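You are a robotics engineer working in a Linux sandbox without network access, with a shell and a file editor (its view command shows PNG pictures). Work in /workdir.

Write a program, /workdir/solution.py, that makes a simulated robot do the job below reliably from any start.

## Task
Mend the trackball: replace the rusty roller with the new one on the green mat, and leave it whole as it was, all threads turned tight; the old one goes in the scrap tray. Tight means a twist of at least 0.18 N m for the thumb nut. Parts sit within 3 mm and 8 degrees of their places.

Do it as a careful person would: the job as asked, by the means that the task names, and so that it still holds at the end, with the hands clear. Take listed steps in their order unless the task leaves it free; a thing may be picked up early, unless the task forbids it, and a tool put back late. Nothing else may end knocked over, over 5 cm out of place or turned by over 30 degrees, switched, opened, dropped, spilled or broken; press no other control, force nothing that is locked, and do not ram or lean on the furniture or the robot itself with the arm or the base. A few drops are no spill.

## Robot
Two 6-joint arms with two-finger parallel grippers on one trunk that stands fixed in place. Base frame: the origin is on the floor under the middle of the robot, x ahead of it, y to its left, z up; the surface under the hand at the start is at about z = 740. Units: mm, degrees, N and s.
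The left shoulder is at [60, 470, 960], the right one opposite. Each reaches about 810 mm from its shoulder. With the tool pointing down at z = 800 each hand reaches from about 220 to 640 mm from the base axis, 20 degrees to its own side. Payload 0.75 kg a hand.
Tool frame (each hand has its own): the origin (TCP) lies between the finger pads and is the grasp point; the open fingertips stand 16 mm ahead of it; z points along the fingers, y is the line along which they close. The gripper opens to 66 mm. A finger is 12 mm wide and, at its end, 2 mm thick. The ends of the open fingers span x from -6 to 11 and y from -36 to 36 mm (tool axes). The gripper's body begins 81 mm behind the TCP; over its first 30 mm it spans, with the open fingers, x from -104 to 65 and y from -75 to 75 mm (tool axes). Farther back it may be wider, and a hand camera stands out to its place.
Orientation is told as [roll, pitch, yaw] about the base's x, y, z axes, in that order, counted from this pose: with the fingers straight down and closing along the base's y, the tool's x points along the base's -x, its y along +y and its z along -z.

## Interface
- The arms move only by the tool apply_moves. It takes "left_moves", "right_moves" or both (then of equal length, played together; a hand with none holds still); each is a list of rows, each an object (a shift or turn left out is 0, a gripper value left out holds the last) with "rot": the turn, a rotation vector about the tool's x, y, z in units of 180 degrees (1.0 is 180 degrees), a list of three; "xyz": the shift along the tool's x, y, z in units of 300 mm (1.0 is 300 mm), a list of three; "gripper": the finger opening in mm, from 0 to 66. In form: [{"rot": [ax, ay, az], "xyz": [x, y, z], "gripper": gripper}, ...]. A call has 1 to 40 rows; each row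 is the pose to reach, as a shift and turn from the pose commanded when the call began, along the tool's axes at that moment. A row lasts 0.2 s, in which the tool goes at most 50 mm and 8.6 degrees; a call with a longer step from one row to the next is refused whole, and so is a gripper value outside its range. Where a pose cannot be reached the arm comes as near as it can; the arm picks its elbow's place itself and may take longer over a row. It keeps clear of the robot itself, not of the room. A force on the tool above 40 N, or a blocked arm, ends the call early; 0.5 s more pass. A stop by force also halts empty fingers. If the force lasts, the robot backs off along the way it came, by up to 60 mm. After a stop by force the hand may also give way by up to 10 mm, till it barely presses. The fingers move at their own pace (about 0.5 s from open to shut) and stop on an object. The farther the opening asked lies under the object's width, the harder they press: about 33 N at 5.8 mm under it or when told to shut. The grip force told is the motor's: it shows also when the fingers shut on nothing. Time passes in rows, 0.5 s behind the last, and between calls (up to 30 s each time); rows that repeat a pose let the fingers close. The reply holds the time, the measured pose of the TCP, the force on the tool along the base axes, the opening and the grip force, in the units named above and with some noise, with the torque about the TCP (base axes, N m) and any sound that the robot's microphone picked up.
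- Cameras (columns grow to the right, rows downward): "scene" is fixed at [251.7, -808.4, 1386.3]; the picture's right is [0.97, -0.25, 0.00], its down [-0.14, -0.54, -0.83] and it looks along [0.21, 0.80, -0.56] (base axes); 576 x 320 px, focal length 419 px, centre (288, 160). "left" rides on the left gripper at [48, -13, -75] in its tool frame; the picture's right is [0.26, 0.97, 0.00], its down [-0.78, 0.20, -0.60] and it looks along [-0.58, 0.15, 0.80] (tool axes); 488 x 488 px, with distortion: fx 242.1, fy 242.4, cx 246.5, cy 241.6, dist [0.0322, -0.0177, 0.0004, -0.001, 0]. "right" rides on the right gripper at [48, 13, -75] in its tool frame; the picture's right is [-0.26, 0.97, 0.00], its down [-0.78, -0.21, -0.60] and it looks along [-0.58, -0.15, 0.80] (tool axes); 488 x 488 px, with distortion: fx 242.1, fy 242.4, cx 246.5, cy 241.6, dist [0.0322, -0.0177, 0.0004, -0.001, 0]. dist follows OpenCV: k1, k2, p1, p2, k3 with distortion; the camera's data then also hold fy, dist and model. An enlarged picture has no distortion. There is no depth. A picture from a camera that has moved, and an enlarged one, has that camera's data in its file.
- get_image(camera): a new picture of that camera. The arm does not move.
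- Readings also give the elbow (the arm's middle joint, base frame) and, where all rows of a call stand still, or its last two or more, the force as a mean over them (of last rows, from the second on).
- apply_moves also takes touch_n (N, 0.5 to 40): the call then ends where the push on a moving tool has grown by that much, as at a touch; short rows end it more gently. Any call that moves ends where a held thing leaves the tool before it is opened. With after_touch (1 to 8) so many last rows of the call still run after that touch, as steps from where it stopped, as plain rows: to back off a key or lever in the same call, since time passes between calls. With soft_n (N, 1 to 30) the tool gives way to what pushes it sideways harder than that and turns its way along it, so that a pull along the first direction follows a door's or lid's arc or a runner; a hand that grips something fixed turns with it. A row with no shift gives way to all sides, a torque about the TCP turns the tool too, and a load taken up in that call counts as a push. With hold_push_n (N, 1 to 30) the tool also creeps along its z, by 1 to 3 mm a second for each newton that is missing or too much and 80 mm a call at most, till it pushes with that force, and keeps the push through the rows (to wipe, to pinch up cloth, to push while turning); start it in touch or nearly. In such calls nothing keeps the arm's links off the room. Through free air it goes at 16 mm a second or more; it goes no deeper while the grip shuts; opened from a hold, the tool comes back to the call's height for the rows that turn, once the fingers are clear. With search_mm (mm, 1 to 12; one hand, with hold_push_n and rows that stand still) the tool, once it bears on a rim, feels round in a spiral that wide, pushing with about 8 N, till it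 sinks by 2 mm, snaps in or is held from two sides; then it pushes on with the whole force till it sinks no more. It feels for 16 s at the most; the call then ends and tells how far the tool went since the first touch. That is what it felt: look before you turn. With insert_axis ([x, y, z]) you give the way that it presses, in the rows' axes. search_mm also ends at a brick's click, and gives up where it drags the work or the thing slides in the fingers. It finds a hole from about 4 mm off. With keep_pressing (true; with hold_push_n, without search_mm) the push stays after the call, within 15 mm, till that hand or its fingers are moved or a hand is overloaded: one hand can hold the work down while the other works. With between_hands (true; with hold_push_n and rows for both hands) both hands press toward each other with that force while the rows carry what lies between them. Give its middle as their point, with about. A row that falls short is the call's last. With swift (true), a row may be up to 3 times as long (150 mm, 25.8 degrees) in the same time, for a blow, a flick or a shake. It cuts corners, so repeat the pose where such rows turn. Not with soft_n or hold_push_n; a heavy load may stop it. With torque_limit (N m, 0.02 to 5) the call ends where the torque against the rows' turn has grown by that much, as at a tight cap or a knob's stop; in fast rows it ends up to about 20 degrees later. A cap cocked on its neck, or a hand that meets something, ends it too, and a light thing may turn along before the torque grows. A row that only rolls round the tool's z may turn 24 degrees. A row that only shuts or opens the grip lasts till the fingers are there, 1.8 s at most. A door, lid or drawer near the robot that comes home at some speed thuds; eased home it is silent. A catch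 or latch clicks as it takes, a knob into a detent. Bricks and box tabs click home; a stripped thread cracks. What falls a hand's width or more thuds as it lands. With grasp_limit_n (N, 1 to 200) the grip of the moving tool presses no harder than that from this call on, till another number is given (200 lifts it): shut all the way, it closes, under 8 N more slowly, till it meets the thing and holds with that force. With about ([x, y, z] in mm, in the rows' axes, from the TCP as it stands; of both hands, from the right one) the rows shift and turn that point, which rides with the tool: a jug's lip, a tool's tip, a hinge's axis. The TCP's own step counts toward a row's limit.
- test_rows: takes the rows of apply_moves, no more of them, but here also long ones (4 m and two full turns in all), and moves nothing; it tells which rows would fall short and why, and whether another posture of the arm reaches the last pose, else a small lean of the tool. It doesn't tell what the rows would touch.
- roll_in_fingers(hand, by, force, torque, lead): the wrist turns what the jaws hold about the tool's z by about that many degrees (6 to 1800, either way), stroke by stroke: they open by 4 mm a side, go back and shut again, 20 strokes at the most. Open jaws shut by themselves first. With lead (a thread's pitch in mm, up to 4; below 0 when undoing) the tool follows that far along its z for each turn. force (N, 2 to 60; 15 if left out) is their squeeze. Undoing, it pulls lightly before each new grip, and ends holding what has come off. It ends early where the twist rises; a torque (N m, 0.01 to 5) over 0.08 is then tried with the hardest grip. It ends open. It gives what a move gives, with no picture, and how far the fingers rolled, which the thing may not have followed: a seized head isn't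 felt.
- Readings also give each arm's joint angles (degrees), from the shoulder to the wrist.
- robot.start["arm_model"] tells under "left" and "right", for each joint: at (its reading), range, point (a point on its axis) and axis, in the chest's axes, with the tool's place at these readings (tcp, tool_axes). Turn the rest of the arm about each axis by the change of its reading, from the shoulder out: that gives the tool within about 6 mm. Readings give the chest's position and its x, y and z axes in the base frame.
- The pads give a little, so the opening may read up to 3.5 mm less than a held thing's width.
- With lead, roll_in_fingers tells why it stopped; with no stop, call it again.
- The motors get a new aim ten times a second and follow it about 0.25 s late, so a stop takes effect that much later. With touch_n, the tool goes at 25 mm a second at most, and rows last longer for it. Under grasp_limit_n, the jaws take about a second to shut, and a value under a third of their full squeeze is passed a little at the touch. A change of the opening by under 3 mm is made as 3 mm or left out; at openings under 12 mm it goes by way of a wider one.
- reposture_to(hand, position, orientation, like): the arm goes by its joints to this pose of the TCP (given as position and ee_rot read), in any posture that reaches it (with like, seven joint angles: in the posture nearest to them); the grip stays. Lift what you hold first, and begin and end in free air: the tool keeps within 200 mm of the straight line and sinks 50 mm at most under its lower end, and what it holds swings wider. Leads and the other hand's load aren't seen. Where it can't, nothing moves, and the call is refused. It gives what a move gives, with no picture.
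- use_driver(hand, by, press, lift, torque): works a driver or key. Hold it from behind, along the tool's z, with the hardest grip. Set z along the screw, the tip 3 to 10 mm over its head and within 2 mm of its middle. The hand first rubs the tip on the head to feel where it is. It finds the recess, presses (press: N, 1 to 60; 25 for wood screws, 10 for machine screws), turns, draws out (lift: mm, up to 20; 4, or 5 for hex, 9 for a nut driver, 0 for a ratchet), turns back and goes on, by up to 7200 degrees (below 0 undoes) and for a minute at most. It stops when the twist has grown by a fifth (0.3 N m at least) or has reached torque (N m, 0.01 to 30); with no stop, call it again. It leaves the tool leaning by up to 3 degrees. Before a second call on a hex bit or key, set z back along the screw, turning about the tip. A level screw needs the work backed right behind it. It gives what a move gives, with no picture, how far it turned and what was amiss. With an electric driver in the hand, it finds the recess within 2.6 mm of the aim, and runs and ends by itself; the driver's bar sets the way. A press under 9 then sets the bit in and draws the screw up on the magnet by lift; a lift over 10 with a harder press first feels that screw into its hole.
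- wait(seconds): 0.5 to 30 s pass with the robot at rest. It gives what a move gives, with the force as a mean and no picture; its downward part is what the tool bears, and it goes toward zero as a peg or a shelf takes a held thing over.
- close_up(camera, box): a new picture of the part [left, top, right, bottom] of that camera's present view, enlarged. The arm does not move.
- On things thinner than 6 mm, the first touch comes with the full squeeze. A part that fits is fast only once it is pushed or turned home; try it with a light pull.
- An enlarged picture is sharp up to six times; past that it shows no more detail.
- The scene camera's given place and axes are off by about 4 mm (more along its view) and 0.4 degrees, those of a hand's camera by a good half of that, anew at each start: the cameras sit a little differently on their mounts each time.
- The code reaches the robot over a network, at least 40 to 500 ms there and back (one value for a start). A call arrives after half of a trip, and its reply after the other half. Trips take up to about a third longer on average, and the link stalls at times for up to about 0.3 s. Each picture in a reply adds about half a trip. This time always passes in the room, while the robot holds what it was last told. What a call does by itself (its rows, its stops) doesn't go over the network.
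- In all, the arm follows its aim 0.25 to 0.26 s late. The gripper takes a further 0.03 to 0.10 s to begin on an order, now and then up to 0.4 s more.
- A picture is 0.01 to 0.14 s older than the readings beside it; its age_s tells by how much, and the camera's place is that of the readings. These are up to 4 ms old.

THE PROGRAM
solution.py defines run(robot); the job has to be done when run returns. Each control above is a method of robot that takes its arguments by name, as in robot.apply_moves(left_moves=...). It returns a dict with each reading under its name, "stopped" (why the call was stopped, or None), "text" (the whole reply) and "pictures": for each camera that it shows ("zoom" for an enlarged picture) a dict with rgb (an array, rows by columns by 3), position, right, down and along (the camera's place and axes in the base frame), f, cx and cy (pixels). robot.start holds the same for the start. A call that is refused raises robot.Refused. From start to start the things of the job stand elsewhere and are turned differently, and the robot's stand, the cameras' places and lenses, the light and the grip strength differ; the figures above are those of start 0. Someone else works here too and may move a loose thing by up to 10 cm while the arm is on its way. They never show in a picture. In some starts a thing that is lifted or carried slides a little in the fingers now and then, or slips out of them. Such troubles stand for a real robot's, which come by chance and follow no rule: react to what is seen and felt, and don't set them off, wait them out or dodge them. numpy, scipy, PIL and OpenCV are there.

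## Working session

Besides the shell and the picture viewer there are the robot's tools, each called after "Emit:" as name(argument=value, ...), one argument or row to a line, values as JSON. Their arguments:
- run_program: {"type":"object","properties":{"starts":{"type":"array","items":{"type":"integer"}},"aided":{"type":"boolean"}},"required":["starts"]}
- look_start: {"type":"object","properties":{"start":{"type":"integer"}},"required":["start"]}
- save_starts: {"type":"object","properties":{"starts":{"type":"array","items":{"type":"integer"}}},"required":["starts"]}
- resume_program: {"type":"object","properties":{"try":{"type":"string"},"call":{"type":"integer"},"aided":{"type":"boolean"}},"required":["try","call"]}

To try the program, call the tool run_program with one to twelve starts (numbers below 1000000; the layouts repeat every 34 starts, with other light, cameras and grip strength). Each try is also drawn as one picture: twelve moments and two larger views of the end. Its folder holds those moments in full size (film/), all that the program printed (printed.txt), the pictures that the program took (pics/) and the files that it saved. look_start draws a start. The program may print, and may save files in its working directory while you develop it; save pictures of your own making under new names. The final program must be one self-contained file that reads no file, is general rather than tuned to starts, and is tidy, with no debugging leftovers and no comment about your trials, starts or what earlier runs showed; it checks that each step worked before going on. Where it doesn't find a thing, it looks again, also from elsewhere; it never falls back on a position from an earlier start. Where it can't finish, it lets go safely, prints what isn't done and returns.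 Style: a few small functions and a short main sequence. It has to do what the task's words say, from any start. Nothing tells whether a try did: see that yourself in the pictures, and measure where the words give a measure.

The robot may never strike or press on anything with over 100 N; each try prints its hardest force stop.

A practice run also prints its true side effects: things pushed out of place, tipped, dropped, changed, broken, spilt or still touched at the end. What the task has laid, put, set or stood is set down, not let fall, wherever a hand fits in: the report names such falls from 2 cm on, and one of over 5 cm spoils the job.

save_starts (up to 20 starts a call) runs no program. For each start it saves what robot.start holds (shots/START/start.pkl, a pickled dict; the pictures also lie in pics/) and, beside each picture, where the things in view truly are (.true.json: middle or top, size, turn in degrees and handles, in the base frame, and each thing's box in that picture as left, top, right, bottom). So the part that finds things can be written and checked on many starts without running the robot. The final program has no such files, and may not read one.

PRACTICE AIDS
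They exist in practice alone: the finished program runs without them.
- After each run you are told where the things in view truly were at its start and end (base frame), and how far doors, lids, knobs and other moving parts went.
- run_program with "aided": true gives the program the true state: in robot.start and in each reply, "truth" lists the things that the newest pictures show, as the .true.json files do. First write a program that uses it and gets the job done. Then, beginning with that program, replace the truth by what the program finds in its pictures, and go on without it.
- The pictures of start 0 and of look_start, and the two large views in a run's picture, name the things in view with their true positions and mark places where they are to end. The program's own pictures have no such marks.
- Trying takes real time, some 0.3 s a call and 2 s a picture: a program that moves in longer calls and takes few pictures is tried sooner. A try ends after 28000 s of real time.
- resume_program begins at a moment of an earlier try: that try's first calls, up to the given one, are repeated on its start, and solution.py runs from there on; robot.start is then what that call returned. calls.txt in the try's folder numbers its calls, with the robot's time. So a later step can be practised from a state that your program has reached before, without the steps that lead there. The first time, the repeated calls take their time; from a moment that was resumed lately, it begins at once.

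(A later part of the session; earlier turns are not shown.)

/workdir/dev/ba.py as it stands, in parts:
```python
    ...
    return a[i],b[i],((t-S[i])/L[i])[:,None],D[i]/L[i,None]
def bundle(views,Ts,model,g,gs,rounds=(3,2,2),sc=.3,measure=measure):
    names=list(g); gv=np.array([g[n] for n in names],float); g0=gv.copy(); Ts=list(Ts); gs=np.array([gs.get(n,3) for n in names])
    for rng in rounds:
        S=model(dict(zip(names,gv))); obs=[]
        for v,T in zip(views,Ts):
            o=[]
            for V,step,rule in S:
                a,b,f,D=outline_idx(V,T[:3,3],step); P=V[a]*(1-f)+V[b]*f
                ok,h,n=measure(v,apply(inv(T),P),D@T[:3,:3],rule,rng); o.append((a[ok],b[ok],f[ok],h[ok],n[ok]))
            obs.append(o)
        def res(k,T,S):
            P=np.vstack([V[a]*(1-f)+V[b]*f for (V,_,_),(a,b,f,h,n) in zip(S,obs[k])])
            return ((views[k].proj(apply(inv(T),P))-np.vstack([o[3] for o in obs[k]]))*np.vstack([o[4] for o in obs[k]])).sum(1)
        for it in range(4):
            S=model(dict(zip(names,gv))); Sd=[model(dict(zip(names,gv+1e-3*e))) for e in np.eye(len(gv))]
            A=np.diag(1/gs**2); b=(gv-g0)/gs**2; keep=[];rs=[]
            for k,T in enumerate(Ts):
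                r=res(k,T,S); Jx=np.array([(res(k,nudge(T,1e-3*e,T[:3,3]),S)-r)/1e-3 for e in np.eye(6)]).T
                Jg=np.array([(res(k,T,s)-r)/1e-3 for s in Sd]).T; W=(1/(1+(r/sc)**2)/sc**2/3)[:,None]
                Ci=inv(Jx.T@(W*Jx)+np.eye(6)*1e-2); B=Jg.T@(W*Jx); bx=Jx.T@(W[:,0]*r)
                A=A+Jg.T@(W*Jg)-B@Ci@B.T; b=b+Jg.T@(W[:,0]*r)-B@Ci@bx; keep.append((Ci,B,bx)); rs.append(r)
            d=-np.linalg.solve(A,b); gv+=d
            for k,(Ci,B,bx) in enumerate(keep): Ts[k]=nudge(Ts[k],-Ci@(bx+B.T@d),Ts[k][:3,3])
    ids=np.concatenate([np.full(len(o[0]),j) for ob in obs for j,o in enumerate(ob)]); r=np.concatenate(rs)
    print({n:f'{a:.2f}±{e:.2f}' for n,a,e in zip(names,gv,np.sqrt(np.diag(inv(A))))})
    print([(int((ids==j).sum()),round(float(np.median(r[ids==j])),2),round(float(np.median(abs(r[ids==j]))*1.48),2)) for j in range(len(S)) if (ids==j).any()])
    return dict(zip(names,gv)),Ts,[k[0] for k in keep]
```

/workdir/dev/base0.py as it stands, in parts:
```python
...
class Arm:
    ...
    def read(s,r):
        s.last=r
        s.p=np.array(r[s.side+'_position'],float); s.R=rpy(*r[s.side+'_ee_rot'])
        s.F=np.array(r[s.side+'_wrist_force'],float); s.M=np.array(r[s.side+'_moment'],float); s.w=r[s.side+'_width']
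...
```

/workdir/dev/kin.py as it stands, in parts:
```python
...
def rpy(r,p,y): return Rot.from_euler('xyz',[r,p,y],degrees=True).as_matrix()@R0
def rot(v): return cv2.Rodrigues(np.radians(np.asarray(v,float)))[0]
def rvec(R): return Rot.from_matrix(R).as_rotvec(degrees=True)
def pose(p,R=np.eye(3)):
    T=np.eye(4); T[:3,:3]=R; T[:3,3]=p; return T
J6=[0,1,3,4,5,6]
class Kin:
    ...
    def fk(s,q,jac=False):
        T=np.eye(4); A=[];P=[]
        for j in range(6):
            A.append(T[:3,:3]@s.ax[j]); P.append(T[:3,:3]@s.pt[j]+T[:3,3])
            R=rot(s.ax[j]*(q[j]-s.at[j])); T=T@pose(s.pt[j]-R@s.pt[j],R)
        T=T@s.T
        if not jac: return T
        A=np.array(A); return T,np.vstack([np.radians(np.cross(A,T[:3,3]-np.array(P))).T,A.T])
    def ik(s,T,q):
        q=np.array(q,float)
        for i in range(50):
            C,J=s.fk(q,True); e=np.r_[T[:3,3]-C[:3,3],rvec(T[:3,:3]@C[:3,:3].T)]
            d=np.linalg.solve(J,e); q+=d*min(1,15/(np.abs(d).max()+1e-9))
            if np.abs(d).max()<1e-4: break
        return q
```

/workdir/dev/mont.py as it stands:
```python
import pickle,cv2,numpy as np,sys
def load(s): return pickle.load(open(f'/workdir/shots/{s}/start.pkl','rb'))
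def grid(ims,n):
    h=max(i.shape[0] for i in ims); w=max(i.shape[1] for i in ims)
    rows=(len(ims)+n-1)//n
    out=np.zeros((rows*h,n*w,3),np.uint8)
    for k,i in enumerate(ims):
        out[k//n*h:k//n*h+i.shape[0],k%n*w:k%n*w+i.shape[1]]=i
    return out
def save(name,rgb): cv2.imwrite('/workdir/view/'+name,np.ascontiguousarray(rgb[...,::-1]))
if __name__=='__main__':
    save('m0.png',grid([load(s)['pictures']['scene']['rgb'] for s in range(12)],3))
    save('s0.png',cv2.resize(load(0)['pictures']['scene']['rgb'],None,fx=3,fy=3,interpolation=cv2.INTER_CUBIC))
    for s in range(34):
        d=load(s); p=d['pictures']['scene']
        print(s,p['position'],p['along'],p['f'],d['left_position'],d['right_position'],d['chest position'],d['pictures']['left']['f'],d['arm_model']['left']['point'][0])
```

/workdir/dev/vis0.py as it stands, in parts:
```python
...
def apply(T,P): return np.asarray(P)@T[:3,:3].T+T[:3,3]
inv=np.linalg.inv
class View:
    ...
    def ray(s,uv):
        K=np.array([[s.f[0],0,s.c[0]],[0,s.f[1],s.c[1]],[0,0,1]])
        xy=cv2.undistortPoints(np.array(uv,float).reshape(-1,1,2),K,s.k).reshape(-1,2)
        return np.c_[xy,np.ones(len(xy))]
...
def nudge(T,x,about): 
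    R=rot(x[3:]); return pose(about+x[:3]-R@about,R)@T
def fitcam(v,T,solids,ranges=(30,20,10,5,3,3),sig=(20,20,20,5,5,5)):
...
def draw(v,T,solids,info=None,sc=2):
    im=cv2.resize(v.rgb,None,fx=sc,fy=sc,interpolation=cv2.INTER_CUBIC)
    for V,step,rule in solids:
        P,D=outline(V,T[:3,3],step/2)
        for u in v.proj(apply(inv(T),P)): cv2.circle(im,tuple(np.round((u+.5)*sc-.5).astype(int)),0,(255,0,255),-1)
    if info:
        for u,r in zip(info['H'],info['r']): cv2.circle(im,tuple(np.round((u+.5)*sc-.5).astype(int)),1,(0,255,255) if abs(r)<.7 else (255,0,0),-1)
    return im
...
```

```bash
cd /workdir/dev && python3 t4.py >/dev/null; cat > t5.py <<'E'
from ba import *
np.set_printoptions(precision=2,suppress=True,linewidth=200)
st,LOG=pickle.load(open('/workdir/runs/005_start6/log.pkl','rb'))
out,Ts,C=pickle.load(open('/tmp/p5.pkl','rb'))
k=Kin(st['arm_model']['left'])
M=inv(k.T)@View(st['pictures']['left']).T; print(M.round(4).tolist())
Q=[];E=[]
for e,_ in out:
    v=View(e['pic']); q=k.ik(v.T@inv(M),np.array(e['r']['left_joint angles'])[J6]); Q.append(q); E.append(k.ik(e['cmd'],q)-q)
Q=np.array(Q);E=np.array(E)
def feats(q):
    T,J=k.fk(q,True); return np.degrees(J[2])/500
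def pred(x,i):
    q=Q[i]; T=k.fk(q+x[:6]+x[18:24]*feats(q)+x[24:30]*(q-Q.mean(0))/50)
    return nudge(T@M@pose(x[6:9],rot(x[9:12])),x[12:18],np.array([445,80,797]))
def res(x):
    R=[]
    for i,T in enumerate(Ts):
        P=pred(x,i); R.append(np.r_[T[:3,3]-P[:3,3],rvec(T[:3,:3]@P[:3,:3].T)])
    return np.array(R)
W=[np.linalg.cholesky(inv(c+np.diag([.1]*3+[.03]*3)**2)).T for c in C]
for name,s in [('off+mount',[3]*6+[3]*3+[.3]*3+[1e-3]*18),('+base',[3]*6+[3]*3+[.3]*3+[5]*3+[1]*3+[1e-3]*12),('+sag',[3]*6+[3]*3+[.3]*3+[1e-3]*6+[2]*6+[1e-3]*6),('bigmount',[3]*6+[3]*3+[3]*3+[1e-3]*6+[2]*6+[1e-3]*6),('all',[3]*6+[3]*3+[.3]*3+[5]*3+[1]*3+[2]*6+[1]*6)]:
    s=np.array(s); x=least_squares(lambda x:np.r_[np.concatenate([w@r for w,r in zip(W,res(x))]),x/s],np.zeros(30)).x
    print(name,x.reshape(5,6),res(x).std(0))
for i,T in enumerate(Ts):
    A=T@inv(M); B=pred(x,i)@inv(M)
    if i%2==0 or i>23: print(out[i][0]['tag'],A[:3,3]-B[:3,3],k.ik(A,Q[i])-k.ik(B,Q[i]),E[i])
E
python3 t5.py
```

```text
[[0.2551, -0.7767, -0.5759, 46.6996], [0.9669, 0.2048, 0.1521, -12.8657], [-0.0002, -0.5956, 0.8033, -75.281], [0.0, 0.0, 0.0, 1.0]]
off+mount [[ 1.63  0.21 -0.32 -3.95 -0.1   1.45]
 [-2.45 -0.2  -3.19  0.07 -0.13 -0.09]
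 [-0.    0.   -0.    0.   -0.    0.  ]
 [-0.   -0.   -0.   -0.   -0.   -0.  ]
 [ 0.    0.   -0.   -0.   -0.   -0.  ]] [0.19 0.2  0.17 0.04 0.05 0.04]
+base [[ 1.52 -0.36 -0.42 -3.94 -0.04  1.13]
 [-2.26 -0.2  -3.09  0.05 -0.15 -0.1 ]
 [-2.14  0.79 -5.96  0.48  0.4   0.2 ]
 [ 0.    0.   -0.   -0.   -0.   -0.  ]
 [ 0.   -0.    0.   -0.   -0.   -0.  ]] [0.19 0.17 0.17 0.03 0.05 0.04]
+sag [[ 1.64  0.07 -0.21 -3.94  0.02  1.44]
 [-2.47 -0.63 -2.61  0.07 -0.12 -0.08]
 [-0.   -0.    0.    0.   -0.    0.  ]
 [-0.   -0.1   0.31 -0.98 -1.12 -0.  ]
 [ 0.    0.   -0.   -0.   -0.   -0.  ]] [0.19 0.2  0.17 0.03 0.04 0.04]
bigmount [[ 1.64  0.07 -0.21 -3.94  0.02  1.67]
 [-2.27 -0.64 -2.62  0.07 -0.26  0.1 ]
 [-0.   -0.    0.    0.   -0.    0.  ]
 [ 0.   -0.1   0.31 -0.98 -1.12 -0.  ]
 [ 0.    0.   -0.   -0.   -0.   -0.  ]] [0.19 0.2  0.17 0.03 0.04 0.04]
all [[ 1.53  0.37 -0.8  -3.95 -0.08  1.13]
 [-2.28 -1.59 -1.15  0.05 -0.14 -0.1 ]
 [-1.73  0.27 -1.06  0.29  0.25  0.23]
 [-0.    0.46 -0.67 -0.46 -0.56  0.  ]
 [ 0.07  0.14  0.02 -0.35 -0.01 -0.03]] [0.17 0.17 0.16 0.03 0.04 0.03]
j0 [-0.05  0.23  0.29] [-0.01 -0.07  0.07 -0.   -0.01  0.01] [ 0.33 -0.78 -0.09  0.01 -0.14  0.03]
j0 [ 0.04  0.03 -0.13] [-0.02  0.02 -0.01  0.03  0.   -0.02] [-0.31 -0.88 -0.02  0.13 -0.16  0.08]
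j1 [ 0.04 -0.14 -0.02] [ 0.02  0.02 -0.02 -0.02 -0.01  0.03] [ 0.13 -0.4  -0.3  -0.04  0.2  -0.04]
j1 [ 0.02  0.13 -0.02] [-0.   -0.04  0.08 -0.02 -0.07  0.  ] [ 0.09 -2.77 -0.15  0.07 -0.22 -0.08]
j2 [ 0.27 -0.4   0.25] [ 0.01  0.04 -0.12 -0.    0.03  0.03] [ 0.12 -0.7  -0.16  0.09  0.25 -0.08]
j2 [0.12 0.06 0.02] [-0.02  0.02 -0.04  0.03  0.04 -0.  ] [ 0.07 -0.82 -0.46 -0.05 -0.32 -0.1 ]
j3 [ 0.03 -0.1   0.12] [-0.    0.01 -0.05  0.01  0.04  0.06] [ 0.1  -0.86 -0.27  0.12 -0.19  0.16]
j3 [ 0.21  0.08 -0.17] [-0.02  0.06 -0.06 -0.02  0.04 -0.02] [ 0.1  -0.95 -0.22 -0.    0.06 -0.01]
j4 [-0.15 -0.05 -0.01] [ 0.01  0.01 -0.01  0.01  0.02  0.02] [ 0.15 -1.03 -0.24  0.01  0.86  0.27]
j4 [-0.18  0.06  0.11] [-0.   -0.   -0.02  0.04  0.07 -0.01] [ 0.16 -1.13 -0.26 -0.04 -0.67  0.29]
j5 [-0.05 -0.1   0.04] [ 0.    0.02 -0.04  0.03  0.04 -0.01] [ 0.19 -1.11 -0.32 -0.04  0.04  0.49]
j5 [-0.16  0.08  0.04] [ 0.01 -0.04  0.07 -0.02 -0.03  0.01] [ 0.21 -1.2  -0.1  -0.08 -0.08 -0.15]
rand [-0.3  -0.13  0.06] [ 0.04 -0.05  0.08 -0.02 -0.05  0.06] [ 0.24 -0.94 -0.05  0.1   0.03  0.2 ]
rand [-0.36 -0.25  0.14] [ 0.04 -0.02  0.01  0.02  0.    0.08] [ 0.09 -2.6  -0.11 -0.15  0.2   0.01]
rand [-0.03  0.35 -0.07] [-0.   -0.07  0.16 -0.04 -0.04 -0.06] [-0.15 -0.91 -0.26  0.03  0.18  0.38]
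rand [0.1  0.11 0.05] [-0.01 -0.02  0.03 -0.02 -0.02  0.06] [ 0.26 -2.61 -0.05 -0.06  0.08  0.08]
rand [-0.04 -0.04 -0.07] [ 0.    0.02 -0.02  0.01  0.02 -0.03] [-0.05 -0.53 -0.71  0.15  0.35  0.56]
rand [ 0.1  -0.07  0.05] [-0.01  0.   -0.02  0.02 -0.01 -0.03] [ 0.46 -2.61 -0.24 -0.18 -0.07  0.44]
rand [ 0.02  0.04 -0.08] [-0.   -0.    0.02 -0.01 -0.02  0.01] [ 0.09 -1.53 -1.09  0.04  0.67 -0.03]
rand [ 0.28  0.03 -0.05] [ 0.    0.03 -0.04 -0.07 -0.    0.  ] [ 0.   -2.42 -0.69  0.1   0.58  0.43]
rand [ 0.13 -0.19  0.13] [ 0.    0.06 -0.13  0.    0.09 -0.04] [ 0.18 -2.44 -0.42 -0.09  0.07  0.36]
rand [-0.35 -0.24 -0.14] [ 0.08 -0.05  0.11 -0.08 -0.13  0.13] [ 0.38 -2.72  0.33  0.02 -0.37  0.55]
rand [-0.01  0.23 -0.06] [-0.04 -0.08  0.15  0.05 -0.14 -0.09] [ 0.26 -0.88 -0.05 -0.08 -0.06  0.44]
rand [ 0.04  0.11 -0.09] [-0.01  0.    0.02 -0.02 -0.    0.02] [ 0.24 -0.83 -0.4  -0.14  0.16  0.07]
rand [-0.04  0.11  0.18] [ 0.   -0.02  0.   -0.02  0.03 -0.03] [ 0.35 -1.76 -0.04  0.19  0.46  0.46]
rand [-0.15 -0.23  0.13] [-0.    0.03 -0.09  0.08  0.06 -0.01] [ 0.12 -1.37  0.79  0.15 -1.01  0.17]
rand [-0.03 -0.14 -0.13] [ 0.01  0.01  0.01  0.01 -0.04  0.03] [ 0.11 -3.03  0.59 -0.06 -0.16 -0.03]
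rand [-0.2   0.04  0.03] [ 0.01 -0.1   0.18  0.01 -0.13  0.03] [ 0.25 -1.29  0.52  0.2  -0.32  0.06]
rand [0.25 0.02 0.01] [-0.01  0.08 -0.13 -0.03  0.11 -0.06] [ 0.12 -2.79  0.03 -0.16  0.17  0.19]
rand [-0.09  0.28  0.01] [ 0.   -0.14  0.24 -0.04 -0.17 -0.08] [ 0.28 -1.04  0.2   0.02 -0.41  0.36]
rand [ 0.06  0.13 -0.01] [-0.03  0.02 -0.03  0.05  0.04 -0.07] [ 0.07 -2.46  0.73  0.01 -0.41  0.24]
rand [ 0.09 -0.11  0.13] [ 0.01  0.13 -0.27 -0.03  0.15  0.02] [ 0.28 -1.9   1.72 -0.02 -1.19  0.43]
rand [ 0.16 -0.02 -0.4 ] [-0.    0.05 -0.01 -0.03 -0.05  0.02] [ 0.03 -3.    0.34  0.03 -0.18 -0.08]
rand [ 0.16 -0.19  0.03] [-0.01  0.04 -0.08  0.03  0.02  0.02] [ 0.16 -0.9  -0.08  0.09 -0.02  0.23]
rand [ 0.04  0.23 -0.6 ] [-0.02  0.02  0.08 -0.01 -0.06 -0.02] [ 0.11 -1.57 -0.71 -0.06  0.42  0.02]
rand [ 0.21 -0.26  0.05] [-0.01  0.19 -0.38  0.01  0.21 -0.07] [-0.04 -1.29  0.66 -0.03 -0.55  0.32]
rand [-0.28 -0.28 -0.22] [ 0.09 -0.03  0.09 -0.1  -0.12  0.18] [ 0.1  -2.61  0.22  0.07 -0.01  0.03]
rand [-0.26  0.09  0.19] [ 0.01 -0.02 -0.    0.01  0.08 -0.01] [ 0.07 -0.84 -0.22 -0.16 -0.34  0.05]
rand [ 0.02 -0.11  0.  ] [-0.   -0.03  0.06  0.02 -0.07 -0.03] [ 0.28 -0.79 -0.37 -0.19  0.07  0.21]
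rand [ 0.22 -0.27  0.27] [-0.02  0.07 -0.18  0.05  0.09 -0.03] [ 0.06 -2.75  0.03  0.18  0.25 -0.14]
rand [-0.15  0.1   0.14] [ 0.01 -0.03  0.02 -0.02  0.03  0.03] [ 0.34 -2.21  0.72 -0.3  -0.45  0.4 ]
rand [0.01 0.22 0.  ] [-0.01 -0.07  0.13 -0.02 -0.07  0.02] [-0.18 -1.46  1.1   0.22 -0.66 -0.13]
```

```bash
cd /workdir/dev && cat > t6.py <<'E'
from ba import *
from mont import *
np.set_printoptions(precision=2,suppress=True,linewidth=200)
for side in ('left','right'):
    A=[]
    for s in range(34):
        st=load(s); k=Kin(st['arm_model'][side]); M=inv(k.T)@View(st['pictures'][side]).T
        if s==0: M0=M
        p=st['pictures'][side]
        A.append(np.r_[M[:3,3],rvec(M[:3,:3]@M0[:3,:3].T),p['f'],p['cx'],p['cy']])
    A=np.array(A); print(side,A.mean(0),A.std(0)); print(A[:4])
st=load(8)
save('a.png',grid([cv2.resize(st['pictures'][c]['rgb'][150:290,x:x+140],None,fx=5,fy=5,interpolation=cv2.INTER_CUBIC) for c in('left','right') for x in (90,290)],2))
E
python3 t6.py
```

```text
left [ 47.62 -12.32 -75.02  -0.02  -0.05  -0.03 242.1  246.5  241.6 ] [1.17 0.79 0.1  0.05 0.04 0.06 0.   0.   0.  ]
[[ 46.31 -12.36 -75.     0.     0.     0.   242.1  246.5  241.6 ]
 [ 46.24 -11.5  -75.05  -0.01  -0.07   0.06 242.1  246.5  241.6 ]
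 [ 49.12 -11.87 -74.95   0.04  -0.09  -0.02 242.1  246.5  241.6 ]
 [ 49.47 -12.61 -75.01  -0.12  -0.08  -0.07 242.1  246.5  241.6 ]]
right [ 47.41  12.63 -75.5   -0.01  -0.07  -0.03 242.1  246.5  241.6 ] [0.84 1.22 0.13 0.05 0.04 0.06 0.   0.   0.  ]
[[ 47.32  11.23 -75.42   0.     0.     0.   242.1  246.5  241.6 ]
 [ 46.15  11.64 -75.64  -0.    -0.07   0.06 242.1  246.5  241.6 ]
 [ 47.59  14.34 -75.5    0.06  -0.1   -0.02 242.1  246.5  241.6 ]
 [ 48.22  14.35 -75.63  -0.11  -0.09  -0.07 242.1  246.5  241.6 ]]
```

View /workdir/view/a.png

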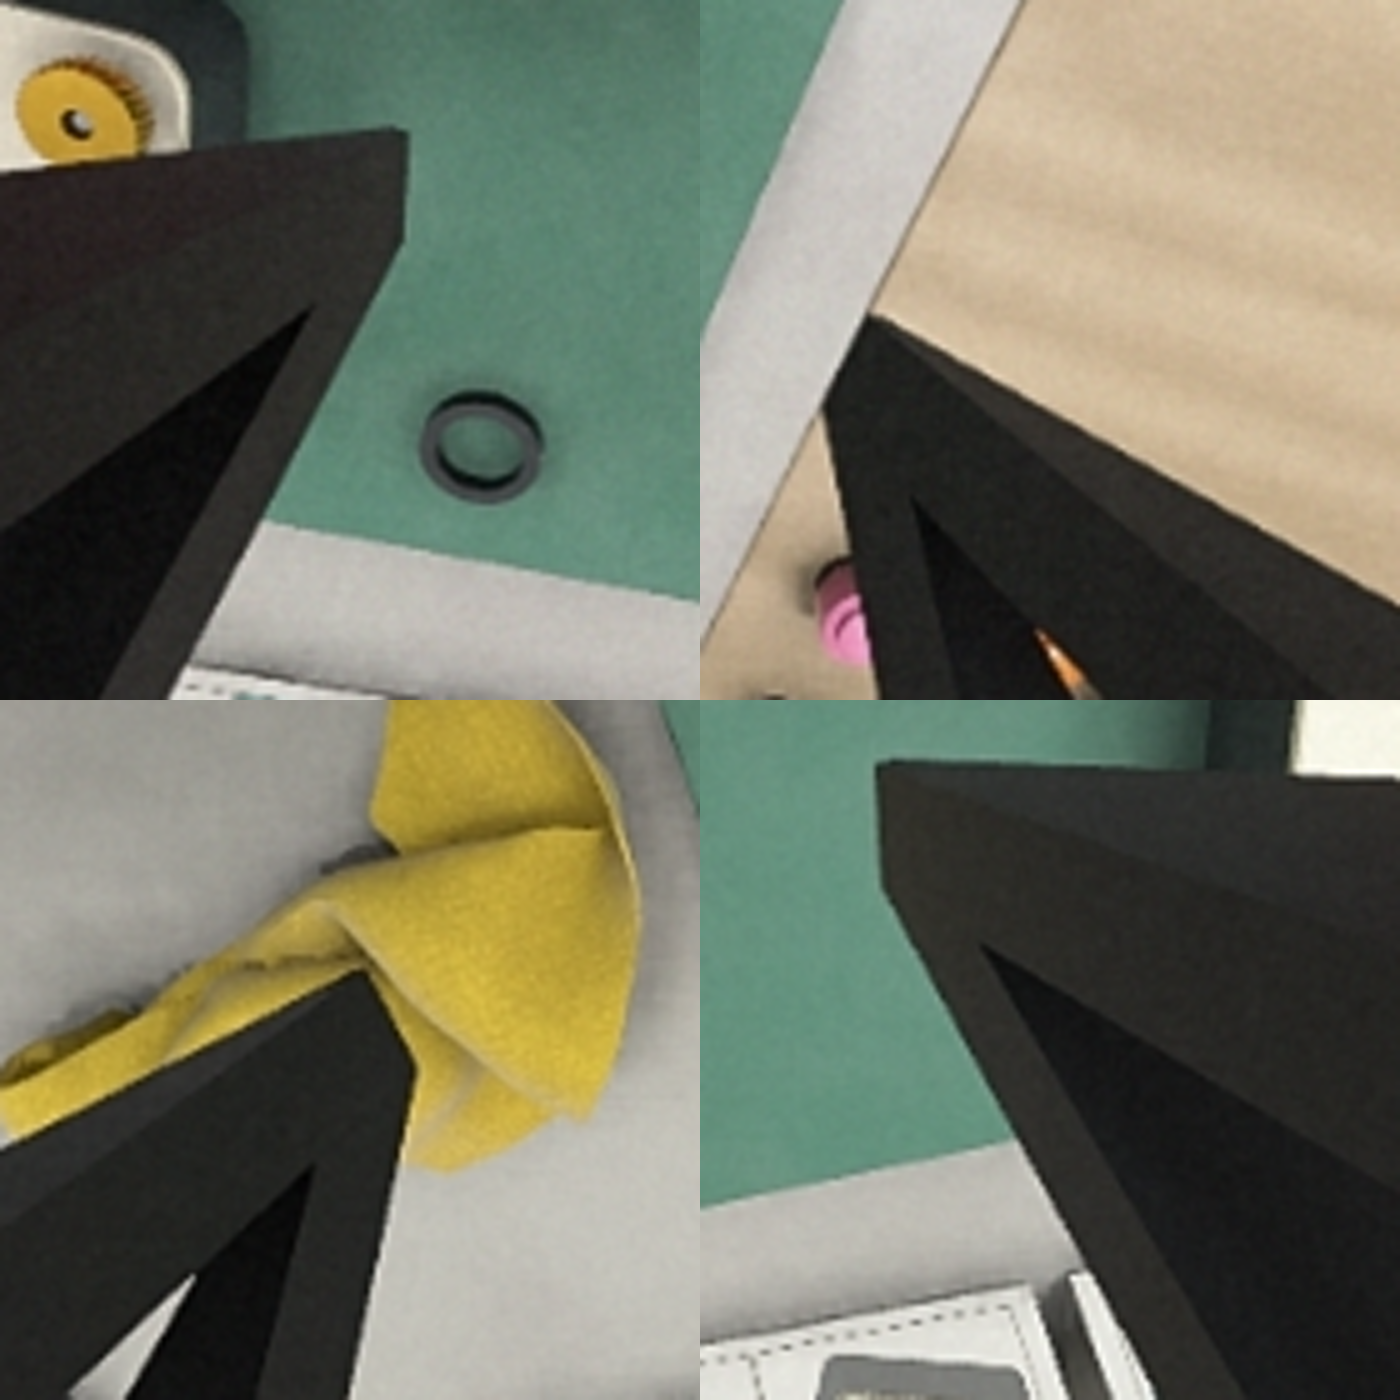

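```bash
cd /workdir/dev && cat > t7.py <<'E'
from ba import *
from mont import *
np.set_printoptions(precision=2,suppress=True,linewidth=200)
st,LOG=pickle.load(open('/workdir/runs/005_start6/log.pkl','rb'))
k=Kin(st['arm_model']['left'])
A=[];b=[];D=[]
for e,n in zip(LOG,LOG[1:]):
    if 'pic' in e and n['tag']=='wait':
        v=View(e['pic']); Ta,Tb=[pose(r['left_position'],rpy(*r['left_ee_rot'])) for r in (e['r'],n['r'])]
        A.append(np.c_[Ta[:3,:3],np.eye(3)[:,:2]]); b.append(v.T[:3,3]-Tb[:3,3]-(Tb[:3,:3]-Ta[:3,:3])@[48,-13,-75])
        if len(A)<12: print(e['r']['left_ee_rot'][2],(inv(Ta)@v.T)[:3,3],(inv(Tb)@v.T)[:3,3],Tb[:3,3]-Ta[:3,3])
A=np.vstack(A);b=np.concatenate(b);x=np.linalg.lstsq(A,b)[0];print(x,(A@x-b).reshape(-1,3).std(0))
for e in LOG:
    r=e['r'];T=pose(r['left_position'],rpy(*r['left_ee_rot']));F=k.fk(np.array(r['left_joint angles'])[J6]);D.append(np.r_[F[:3,3]-T[:3,3],rvec(F[:3,:3]@T[:3,:3].T)])
print(np.mean(D,0),np.std(D,0))
R=np.array([e['r']['right_position']+e['r']['right_ee_rot']+e['r']['right_joint angles']+e['r']['right_wrist_force']+[e['r']['time']] for e in LOG]);print(R[[0,1,2,3,5,8,12,20,40,80,160]]);print(R[100:].std(0))
for s in range(6):
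    st=load(s)
    for side in('left','right'):
        k=Kin(st['arm_model'][side]); print(s,side,k.T[:3,3]-st[side+'_position'],View(st['pictures'][side]).T[:3,3]-apply(k.T,[47.5,-12.5 if side=='left' else 12.5,-75.2]))
E
python3 t7.py
```

```text
2.0 [ 46.51 -13.34 -75.4 ] [ 46.51 -13.14 -75.38] [ 0.  -0.2  0. ]
-2.9 [ 46.41 -11.84 -74.76] [ 46.45 -13.38 -74.96] [0.4 1.7 0.2]
36.6 [ 47.13 -14.13 -75.36] [ 47.21 -13.77 -75.  ] [ 0.2 -0.4  0.2]
-51.7 [ 46.71 -12.15 -74.88] [ 46.45 -12.2  -74.8 ] [-0.2  0.1  0.1]
-2.2 [ 46.04 -13.17 -75.2 ] [ 46.36 -12.92 -74.87] [ 0.3 -0.2  0.3]
10.1 [ 47.29 -13.12 -74.8 ] [ 46.18 -13.49 -74.92] [-1.1  0.4  0. ]
-22.1 [ 46.29 -12.33 -75.35] [ 46.51 -12.77 -74.54] [0.3 0.1 0.8]
-5.3 [ 46.96 -13.04 -74.81] [ 46.67 -13.19 -74.5 ] [-0.3  0.2  0.3]
-86.3 [ 47.47 -11.35 -74.62] [ 47.46 -11.72 -74.16] [0.3 0.  0.5]
-46.5 [ 46.65 -12.   -74.73] [ 46.38 -11.63 -74.94] [-0.4  0.  -0.2]
-35.5 [ 46.19 -12.82 -75.61] [ 46.65 -12.09 -75.14] [-0.1 -0.7  0.4]
[ 47.42 -12.58 -75.1    0.97  -0.49] [0.24 0.27 1.19]
[ 0.03 -0.   -0.02 -0.01 -0.    0.  ] [0.24 0.26 0.3  0.05 0.05 0.05]
[[ 350.3 -349.4  990.8   -0.7    1.8    0.    22.5   -5.5    0.   109.8    0.1   77.7   22.5   13.1    5.8    2.4    3. ]
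 [ 350.  -349.6  990.7   -0.7    1.8    0.    22.5   -5.6    0.   109.8    0.1   77.7   22.5   11.2    6.2    2.     4.6]
 [ 349.9 -349.7  990.6   -0.7    1.8    0.    22.5   -5.6    0.   109.9    0.1   77.7   22.5    9.7    6.     1.6    6.3]
 [ 349.8 -349.8  990.7   -0.7    1.8    0.    22.5   -5.6    0.   109.9    0.1   77.7   22.5   10.1    5.     1.2    7.9]
 [ 349.7 -349.9  990.8   -0.7    1.8   -0.1   22.5   -5.7    0.   110.     0.1   77.7   22.5    9.4    4.5   -0.3    9.7]
 [ 349.5 -350.   990.9   -0.7    1.8   -0.1   22.5   -5.7    0.   110.     0.1   77.7   22.5    8.     4.7   -0.8   12.3]
 [ 349.4 -350.2  991.1   -0.7    1.7   -0.1   22.5   -5.8    0.   110.1    0.1   77.6   22.5    6.9    3.8   -1.1   16. ]
 [ 349.1 -350.2  991.5   -0.6    1.6   -0.1   22.4   -6.     0.   110.1    0.1   77.6   22.5    4.4    2.4   -0.3   23.6]
 [ 349.  -350.5  992.7   -0.5    1.4   -0.1   22.4   -6.2    0.   110.1    0.1   77.6   22.4    3.4    1.7   -0.6   42.2]
 [ 348.9 -350.7  994.    -0.4    1.1   -0.1   22.4   -6.5    0.   110.1    0.1   77.6   22.4    1.5    0.5   -0.9   79.7]
 [ 349.  -350.7  995.3   -0.4    1.     0.    22.4   -6.6    0.   110.1    0.1   77.6   22.3    0.4    0.2   -0.8  188.7]]
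[ 0.05  0.05  0.3   0.04  0.04  0.    0.    0.05  0.    0.    0.    0.    0.05  0.51  0.53  0.56 41.45]
0 left [ 0.  -0.2  0. ] [ 1.19  0.13 -0.21]
0 right [-0.1 -0.2  0. ] [ 0.18 -1.27  0.23]
1 left [0. 0. 0.] [ 1.26  1.   -0.14]
1 right [ 0.  -0.1 -0.1] [ 1.35 -0.86  0.43]
2 left [-0.1  0.   0. ] [-1.62  0.63 -0.23]
2 right [-0.2 -0.3  0. ] [-0.1   1.84  0.29]
3 left [ 0.3 -0.2 -0.1] [-1.98 -0.11 -0.18]
3 right [-0.1  0.   0.1] [-0.72  1.86  0.41]
4 left [-0.1 -0.1  0. ] [-1.4   0.09 -0.24]
4 right [ 0.1  0.  -0.1] [-0.33  1.45  0.16]
5 left [ 0.1 -0.1 -0.1] [-0.62  1.03 -0.32]
5 right [-0.1 -0.2  0. ] [0.97 0.72 0.4 ]
```

```bash
cd /workdir/dev && cat > t8.py <<'E'
from ba import *
from mont import *
np.set_printoptions(precision=2,suppress=True,linewidth=200)
F=np.diag([-1.,1,-1,1])
views=[];Ts=[]
for s in range(34):
    st=load(s)
    for side in('left','right'):
        k=Kin(st['arm_model'][side]); v=View(st['pictures'][side]); M=inv(k.T)@v.T; M[:2,3]=[47.55,-12.56 if side=='left' else 12.56]
        views.append(v); Ts.append(F@M)
        if s==8:
            for uv in ([(171.5,176),(170.5,198),(323,213),(314.5,230)] if side=='left' else [(163,204),(173,224),(325,163),(326.5,188)]):
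                d=v.ray([uv])[0]@M[:3,:3].T; print(side,M[:3,3]+d*(16-M[2,3])/d[2])
fing=((1,1,1),lambda c:c.max(-1)<70,lambda c:c.max(-1)>80)
def model(g):
    S=[]
    for sg,n in((1,'p'),(-1,'m')):
        V=[(x,sg*y,16) for x in(g[n+'x0'],g[n+'x1']) for y in(g['y'],g['y']+g[n+'t'])]+[(x,sg*y,-20) for x in(g[n+'X0'],g[n+'X1']) for y in(g['Y'],g['Y']+g[n+'T'])]
        S.append((apply(F,V),1,fing))
    return S
g=dict(y=33,Y=33)
for n in'pm': g.update({n+'x0':-4,n+'x1':5,n+'t':2,n+'X0':-10,n+'X1':18,n+'T':15})
T1=[fitcam(v,T,model(g),ranges=(16,10,6),sig=(3,3,3,.05,.05,.05))[0] for v,T in zip(views,Ts)]
save('a.png',grid([draw(views[i],T1[i],model(g))[250:750] for i in(16,17)],1))
pickle.dump((views,Ts,T1),open('/tmp/f.pkl','wb'))
E
python3 t8.py
```

```text
left [  5.2  -31.24  16.  ]
left [ -4.43 -30.92  16.  ]
left [ 5.18 33.01 16.  ]
left [-3.88 33.18 16.  ]
right [  9.56 -33.56  16.  ]
right [ -0.67 -33.8   16.  ]
right [ 9.7  33.56 16.  ]
right [-0.74 33.49 16.  ]
```

View /workdir/view/a.png

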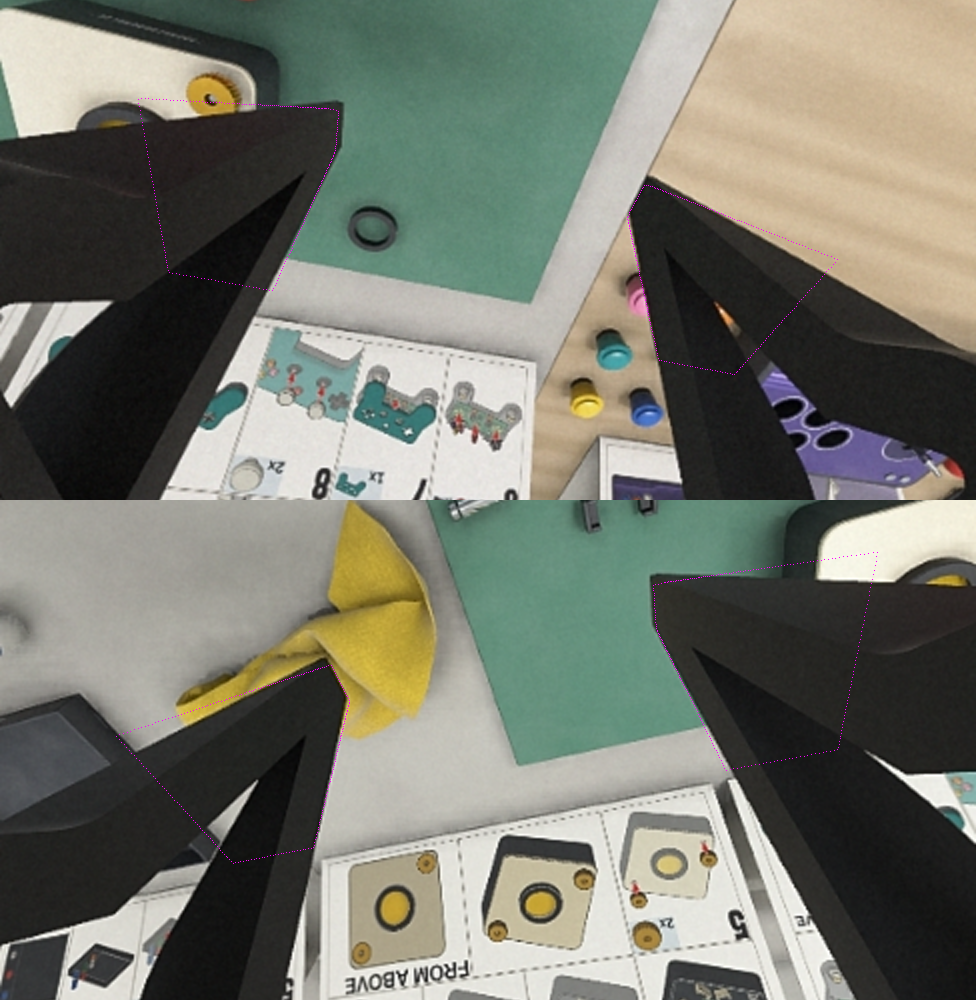

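```bash
cd /workdir/dev && python3 - <<'E'
s=open('ba.py').read()
s=s.replace("sc=.3,measure=measure):","sc=.3,measure=measure,T0=None,ps=None):")
s=s.replace("Ci=inv(Jx.T@(W*Jx)+np.eye(6)*1e-2); B=Jg.T@(W*Jx); bx=Jx.T@(W[:,0]*r)","pw=np.full(6,1e-2) if ps is None else 1/np.array(ps)**2; Ci=inv(Jx.T@(W*Jx)+np.diag(pw)); B=Jg.T@(W*Jx); bx=Jx.T@(W[:,0]*r)\n                if T0 is not None: bx=bx+pw*np.r_[T[:3,3]-T0[k][:3,3],rvec(T[:3,:3]@T0[k][:3,:3].T)]")
open('ba.py','w').write(s)
E
cat > t9.py <<'E'
from ba import *
from mont import *
np.set_printoptions(precision=2,suppress=True,linewidth=200)
F=np.diag([-1.,1,-1,1])
views,Ts,T1=pickle.load(open('/tmp/f.pkl','rb'))
fing=((1,1,1),lambda c:c.max(-1)<70,lambda c:c.max(-1)>80)
def model(g):
    S=[]
    for sg in(1,-1):
        V=[(x+sg*g['d'],sg*y,16) for x in(g['x0'],g['x1']) for y in(g['y'],g['y']+g['t'])]+[(x+sg*g['d'],sg*y,-20) for x in(g['X0'],g['x1']+g['x0']-g['X0']) for y in(g['Y'],g['Y']+g['T'])]
        S.append((apply(F,V),1,fing))
    return S
g=dict(y=33,Y=33,x0=-3,x1=7,t=2,X0=-9,T=15,d=0)
T1=[fitcam(v,T,model(g),ranges=(16,10,6),sig=(3,3,3,.05,.05,.05))[0] for v,T in zip(views,Ts)]
g,T2,C=bundle(views,T1,model,g,{},rounds=(6,4,3,2,2),T0=Ts,ps=[2.5]*3+[.25]*3)
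X=np.array([np.r_[T[:3,3]-T0[:3,3],rvec(T[:3,:3]@T0[:3,:3].T)] for T,T0 in zip(T2,Ts)])
print(X[::2].mean(0),X[1::2].mean(0),X.std(0)); print(X[:14]); print(np.sqrt(np.diag(C[12])), Ts[12][:3,:3].T@X[12,:3])
save('a.png',grid([draw(views[i],T2[i],model(g))[250:650] for i in(16,17)],1))
E
python3 t9.py
```

```text
{'y': '32.62±0.06', 'Y': '34.36±0.07', 'x0': '-1.88±0.32', 'x1': '8.23±0.31', 't': '1.50±0.07', 'X0': '-10.96±0.32', 'T': '9.63±0.09', 'd': '0.02±0.01'}
[(5415, -0.0, 0.14), (5710, -0.0, 0.13)]
[ 0.08  0.71 -0.47 -0.62 -0.2  -0.04] [-0.07 -0.93 -0.75  0.63 -0.24  0.03] [1.99 1.46 2.37 0.64 0.23 0.15]
[[-0.4   1.91 -4.04 -0.35 -0.08  0.01]
 [-0.22 -0.76  2.34  0.51 -0.14  0.34]
 [ 2.91  1.91 -4.07 -0.54 -0.61 -0.03]
 [ 1.76 -0.14 -0.58  0.77 -0.48 -0.02]
 [ 1.7   1.48 -1.79 -0.61 -0.28  0.04]
 [ 1.96 -0.77 -1.16  0.8  -0.4   0.01]
 [ 0.25  1.73 -1.59 -0.66 -0.01 -0.11]
 [ 0.35 -1.66 -0.66  0.76 -0.39 -0.03]
 [-1.12 -1.99  0.79 -0.85 -0.29 -0.17]
 [ 1.82 -0.47 -1.44  0.5  -0.68  0.17]
 [ 0.71  2.41 -2.38 -0.58 -0.27  0.1 ]
 [ 1.99  0.57 -2.57  0.83 -0.54 -0.  ]
 [-0.96 -1.28  1.36 -0.84 -0.13 -0.1 ]
 [ 0.05 -2.22 -1.17  0.45 -0.32  0.11]]
[0.14 0.26 0.14 0.12 0.1  0.08] [-0.99 -0.2  -1.83]
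```

```bash
cd /workdir/dev && cat > t9.py <<'E'
from ba import *
from mont import *
np.set_printoptions(precision=2,suppress=True,linewidth=200)
F=np.diag([-1.,1,-1,1])
views,Ts,T1=pickle.load(open('/tmp/f.pkl','rb'))
fing=((1,1,1),lambda c:c.max(-1)<70,lambda c:c.max(-1)>80)
def model(g):
    V=np.array([(g['x0'],g['y'],g['z']),(g['x1'],g['y1'],g['z']),(g['x2'],g['y']+g['t'],g['z']),(g['X0'],g['Y'],-20),(g['X1'],g['Y']+g['T'],-20)])
    return [(apply(F,V*[1,sg,1]),1,fing) for sg in (1,-1)]
g=dict(y=32.6,y1=32.6,z=16,Y=34.3,x0=-1.9,x1=8.2,x2=8.2,t=1.5,X0=-11,X1=17.3,T=9.6)
T1=[fitcam(v,T,model(g),ranges=(16,10,6),sig=(3,3,3,.05,.05,.05))[0] for v,T in zip(views,Ts)]
g,T2,C=bundle(views,T1,model,g,{},rounds=(6,4,3,2,2),T0=Ts,ps=[2.5]*3+[.25]*3)
X=np.array([np.r_[T[:3,3]-T0[:3,3],rvec(T[:3,:3]@T0[:3,:3].T)] for T,T0 in zip(T2,Ts)])
print(X[::2].mean(0),X[1::2].mean(0),X.std(0)); print(X[10:14]); print(np.sqrt(np.diag(C[12])), Ts[12][:3,:3].T@X[12,:3],Ts[12][:3,:3].T@X[12,3:])
E
python3 t9.py
```

```text
{'y': '31.43±0.18', 'y1': '31.50±0.18', 'z': '12.21±0.27', 'Y': '34.44±0.19', 'x0': '0.34±0.40', 'x1': '10.01±0.37', 'x2': '9.85±0.36', 't': '2.00±0.12', 'X0': '-10.86±0.44', 'X1': '16.58±0.34', 'T': '12.11±0.17'}
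[(5043, -0.0, 0.09), (5270, 0.0, 0.08)]
[ 0.1   0.07  0.01 -0.03  0.01  0.02] [ 0.01 -0.22 -0.22  0.02  0.   -0.09] [2.13 1.28 2.25 0.11 0.13 0.15]
[[ 0.73  1.83 -1.78 -0.04 -0.04  0.15]
 [ 2.21  1.38 -1.96  0.12 -0.17 -0.14]
 [-1.   -2.    1.66 -0.17 -0.01 -0.04]
 [ 0.11 -1.65 -0.54 -0.06 -0.05  0.03]]
[0.14 0.26 0.13 0.13 0.11 0.08] [-1.68 -0.2  -2.21] [ 0.04 -0.16 -0.06]
```

```bash
cd /workdir/dev && cat > t10.py <<'E'
from kin import *
np.set_printoptions(precision=2,suppress=True,linewidth=200,sign=' ',floatmode='fixed')
st,LOG=pickle.load(open('/workdir/runs/005_start6/log.pkl','rb'))
k=Kin(st['arm_model']['left'])
def getq(r):
    T=pose(r['left_position'],rpy(*r['left_ee_rot'])); q=np.array(r['left_joint angles'])[J6]
    C,J=k.fk(q,True); e=np.r_[T[:3,3]-C[:3,3],rvec(T[:3,:3]@C[:3,:3].T)]; w=1/np.array([.06]*3+[.03]*3)
    return q+np.linalg.lstsq(np.vstack([J*w[:,None],np.eye(6)/.03]),np.r_[e*w,np.zeros(6)])[0]
q0=k.ik(LOG[0]['cmd'],getq(LOG[0]['r']))
print(k.fk(q0,True)[1])
for e in LOG:
    if e['tag'] in('j1','j4'):
        r=e['r'];q=getq(r); print(e['tag'],r['time'],(k.ik(e['cmd'],q)-q0)[int(e['tag'][1])].round(1),q-q0,r['left_wrist_force'],r['left_moment'])
E
python3 t10.py
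```

```text
[[-6.46 -0.84 -3.38 -2.44 -2.40 -0.00]
 [-6.11  0.89  3.57 -2.31  2.53  0.00]
 [-0.00 -8.89 -5.03  0.00  0.00  0.00]
 [ 0.00  0.73  0.73 -0.66  0.73  0.00]
 [ 0.00  0.69  0.69  0.70  0.69  0.00]
 [-1.00  0.00  0.00  0.27 -0.00  1.00]]
j1 27.3 0.4 [-0.16  0.86  0.28  0.00  0.13  0.05] [-1.6, 2.5, 4.3] [0.27, 0.35, -0.01]
j1 28.2 0.8 [-0.14  0.98  0.26  0.06 -0.14  0.05] [2.4, -1.8, 5.4] [0.33, 0.21, -0.07]
j1 29.1 1.2 [-0.16  1.43  0.32  0.05 -0.21  0.04] [-3.6, 3.6, 1.9] [-0.11, -0.11, -0.07]
j1 29.9 1.6 [-0.13  1.86  0.33  0.05 -0.21  0.05] [-5.7, 5.0, 2.0] [-0.28, -0.29, 0.0]
j1 30.8 2.0 [-0.14  2.35  0.35 -0.03 -0.21  0.05] [-3.6, 3.5, 2.7] [-0.07, -0.11, -0.05]
j1 32.0 1.6 [-0.12  2.40  0.26  0.03  0.24  0.05] [-11.7, 11.7, -0.6] [-0.15, -0.28, -0.01]
j1 32.8 1.2 [-0.10  2.39  0.26  0.07  0.04  0.06] [4.9, -5.3, 0.9] [0.26, 0.33, 0.02]
j1 33.7 0.8 [-0.10  2.39  0.26  0.04  0.13  0.06] [0.8, -0.4, -1.6] [0.03, 0.14, 0.0]
j1 34.6 0.4 [-0.11  2.38  0.28  0.07  0.05  0.05] [10.4, -11.2, -0.1] [0.29, 0.3, 0.04]
j1 35.4 0.0 [-0.09  2.33  0.33  0.04  0.10  0.06] [-2.1, 1.7, -5.6] [-0.3, -0.29, 0.0]
j1 36.5 -0.4 [-0.11  2.20  0.25  0.06  0.11  0.05] [9.9, -11.2, -3.3] [0.18, 0.13, 0.0]
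j1 37.4 -0.8 [-0.10  1.94  0.25  0.03  0.12  0.07] [7.1, -8.2, -4.2] [-0.02, -0.05, 0.0]
j1 38.4 -1.2 [-0.10  1.60  0.24  0.03  0.22  0.07] [4.0, -5.6, -5.8] [-0.17, -0.21, -0.01]
j1 39.3 -1.6 [-0.09  0.95  0.26 -0.11  0.21  0.10] [11.4, -11.6, -1.6] [0.25, 0.31, -0.06]
j1 40.2 -2.0 [-0.10  0.72  0.23 -0.06  0.19  0.09] [9.1, -8.2, -3.8] [0.02, -0.02, -0.05]
j1 41.3 -1.6 [-0.11  0.67  0.23 -0.04 -0.00  0.08] [15.1, -16.0, -1.0] [0.34, 0.27, 0.03]
j1 42.2 -1.2 [-0.11  0.61  0.37  0.13 -0.06  0.06] [0.3, -0.9, -3.2] [-0.21, -0.31, 0.0]
j1 43.0 -0.8 [-0.10  0.61  0.36  0.08 -0.06  0.07] [9.1, -7.4, 0.7] [0.08, 0.17, 0.01]
j1 43.9 -0.4 [-0.10  0.61  0.42  0.17 -0.08  0.06] [6.6, -8.6, 1.9] [0.22, 0.15, 0.03]
j1 44.7 -0.0 [-0.11  0.62  0.44  0.08 -0.11  0.07] [2.9, -4.0, 2.9] [0.14, 0.26, 0.0]
j4 83.7 0.8 [-0.14  0.93  0.28  0.04  0.23 -0.25] [1.2, -2.2, 1.9] [-0.23, -0.32, 0.0]
j4 84.6 1.6 [-0.15  0.93  0.29 -0.02  1.13 -0.25] [-2.7, 2.1, -0.7] [-0.25, -0.34, -0.03]
j4 85.5 2.4 [-0.14  0.95  0.32 -0.01  2.00 -0.26] [-2.8, 2.5, 0.0] [-0.27, -0.28, 0.02]
j4 86.4 3.2 [-0.16  0.98  0.31  0.00  2.98 -0.24] [-3.4, 3.5, -0.6] [-0.23, -0.3, -0.02]
j4 87.2 4.0 [-0.15  1.00  0.29 -0.02  3.08 -0.23] [5.9, -6.2, 1.6] [-0.19, -0.23, 0.03]
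j4 88.4 3.2 [-0.15  0.97  0.32 -0.11  3.20 -0.22] [-8.9, 9.8, -1.2] [-0.21, -0.08, -0.03]
j4 89.3 2.4 [-0.17  0.98  0.33  0.08  2.52 -0.24] [-1.0, 0.7, 2.4] [0.36, 0.21, 0.06]
j4 90.2 1.6 [-0.15  0.97  0.34  0.06  1.41 -0.26] [3.9, -5.1, 3.1] [0.16, 0.19, 0.0]
j4 91.2 0.8 [-0.15  0.99  0.35  0.03  1.19 -0.26] [-4.7, 4.3, 1.0] [0.24, 0.35, -0.01]
j4 92.1 -0.0 [-0.13  0.98  0.34 -0.02  0.20 -0.23] [0.9, -2.1, 1.5] [0.27, 0.3, 0.04]
j4 93.2 -0.8 [-0.15  0.98  0.43  0.04 -0.98 -0.25] [8.7, -8.8, 2.2] [0.23, 0.24, 0.02]
j4 94.1 -1.6 [-0.13  0.98  0.45 -0.00 -1.10 -0.23] [-5.0, 6.6, 0.7] [0.24, 0.32, -0.03]
j4 95.0 -2.4 [-0.14  0.99  0.41 -0.02 -2.11 -0.24] [0.0, 1.4, 0.2] [0.26, 0.31, 0.01]
j4 95.8 -3.2 [-0.14  0.99  0.41  0.08 -3.28 -0.26] [3.8, -5.0, 1.9] [0.24, 0.34, 0.02]
j4 96.7 -4.0 [-0.14  1.00  0.39  0.05 -3.32 -0.25] [-6.9, 6.2, -0.1] [0.28, 0.31, -0.01]
j4 97.8 -3.2 [-0.15  1.00  0.45  0.13 -3.57 -0.27] [6.1, -7.5, 2.6] [0.2, 0.07, 0.0]
j4 98.7 -2.4 [-0.16  1.02  0.44 -0.03 -2.88 -0.25] [-0.5, 1.0, -0.9] [-0.32, -0.19, 0.04]
j4 99.6 -1.6 [-0.13  1.03  0.46  0.09 -2.10 -0.30] [-3.1, 2.3, -1.1] [-0.29, -0.23, 0.03]
j4 100.5 -0.8 [-0.15  1.05  0.45 -0.04 -1.23 -0.33] [-4.0, 3.5, -1.3] [-0.24, -0.33, -0.01]
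j4 101.4 -0.0 [-0.15  1.02  0.46 -0.00 -0.78 -0.34] [5.3, -5.3, 1.3] [-0.15, -0.27, -0.01]
```

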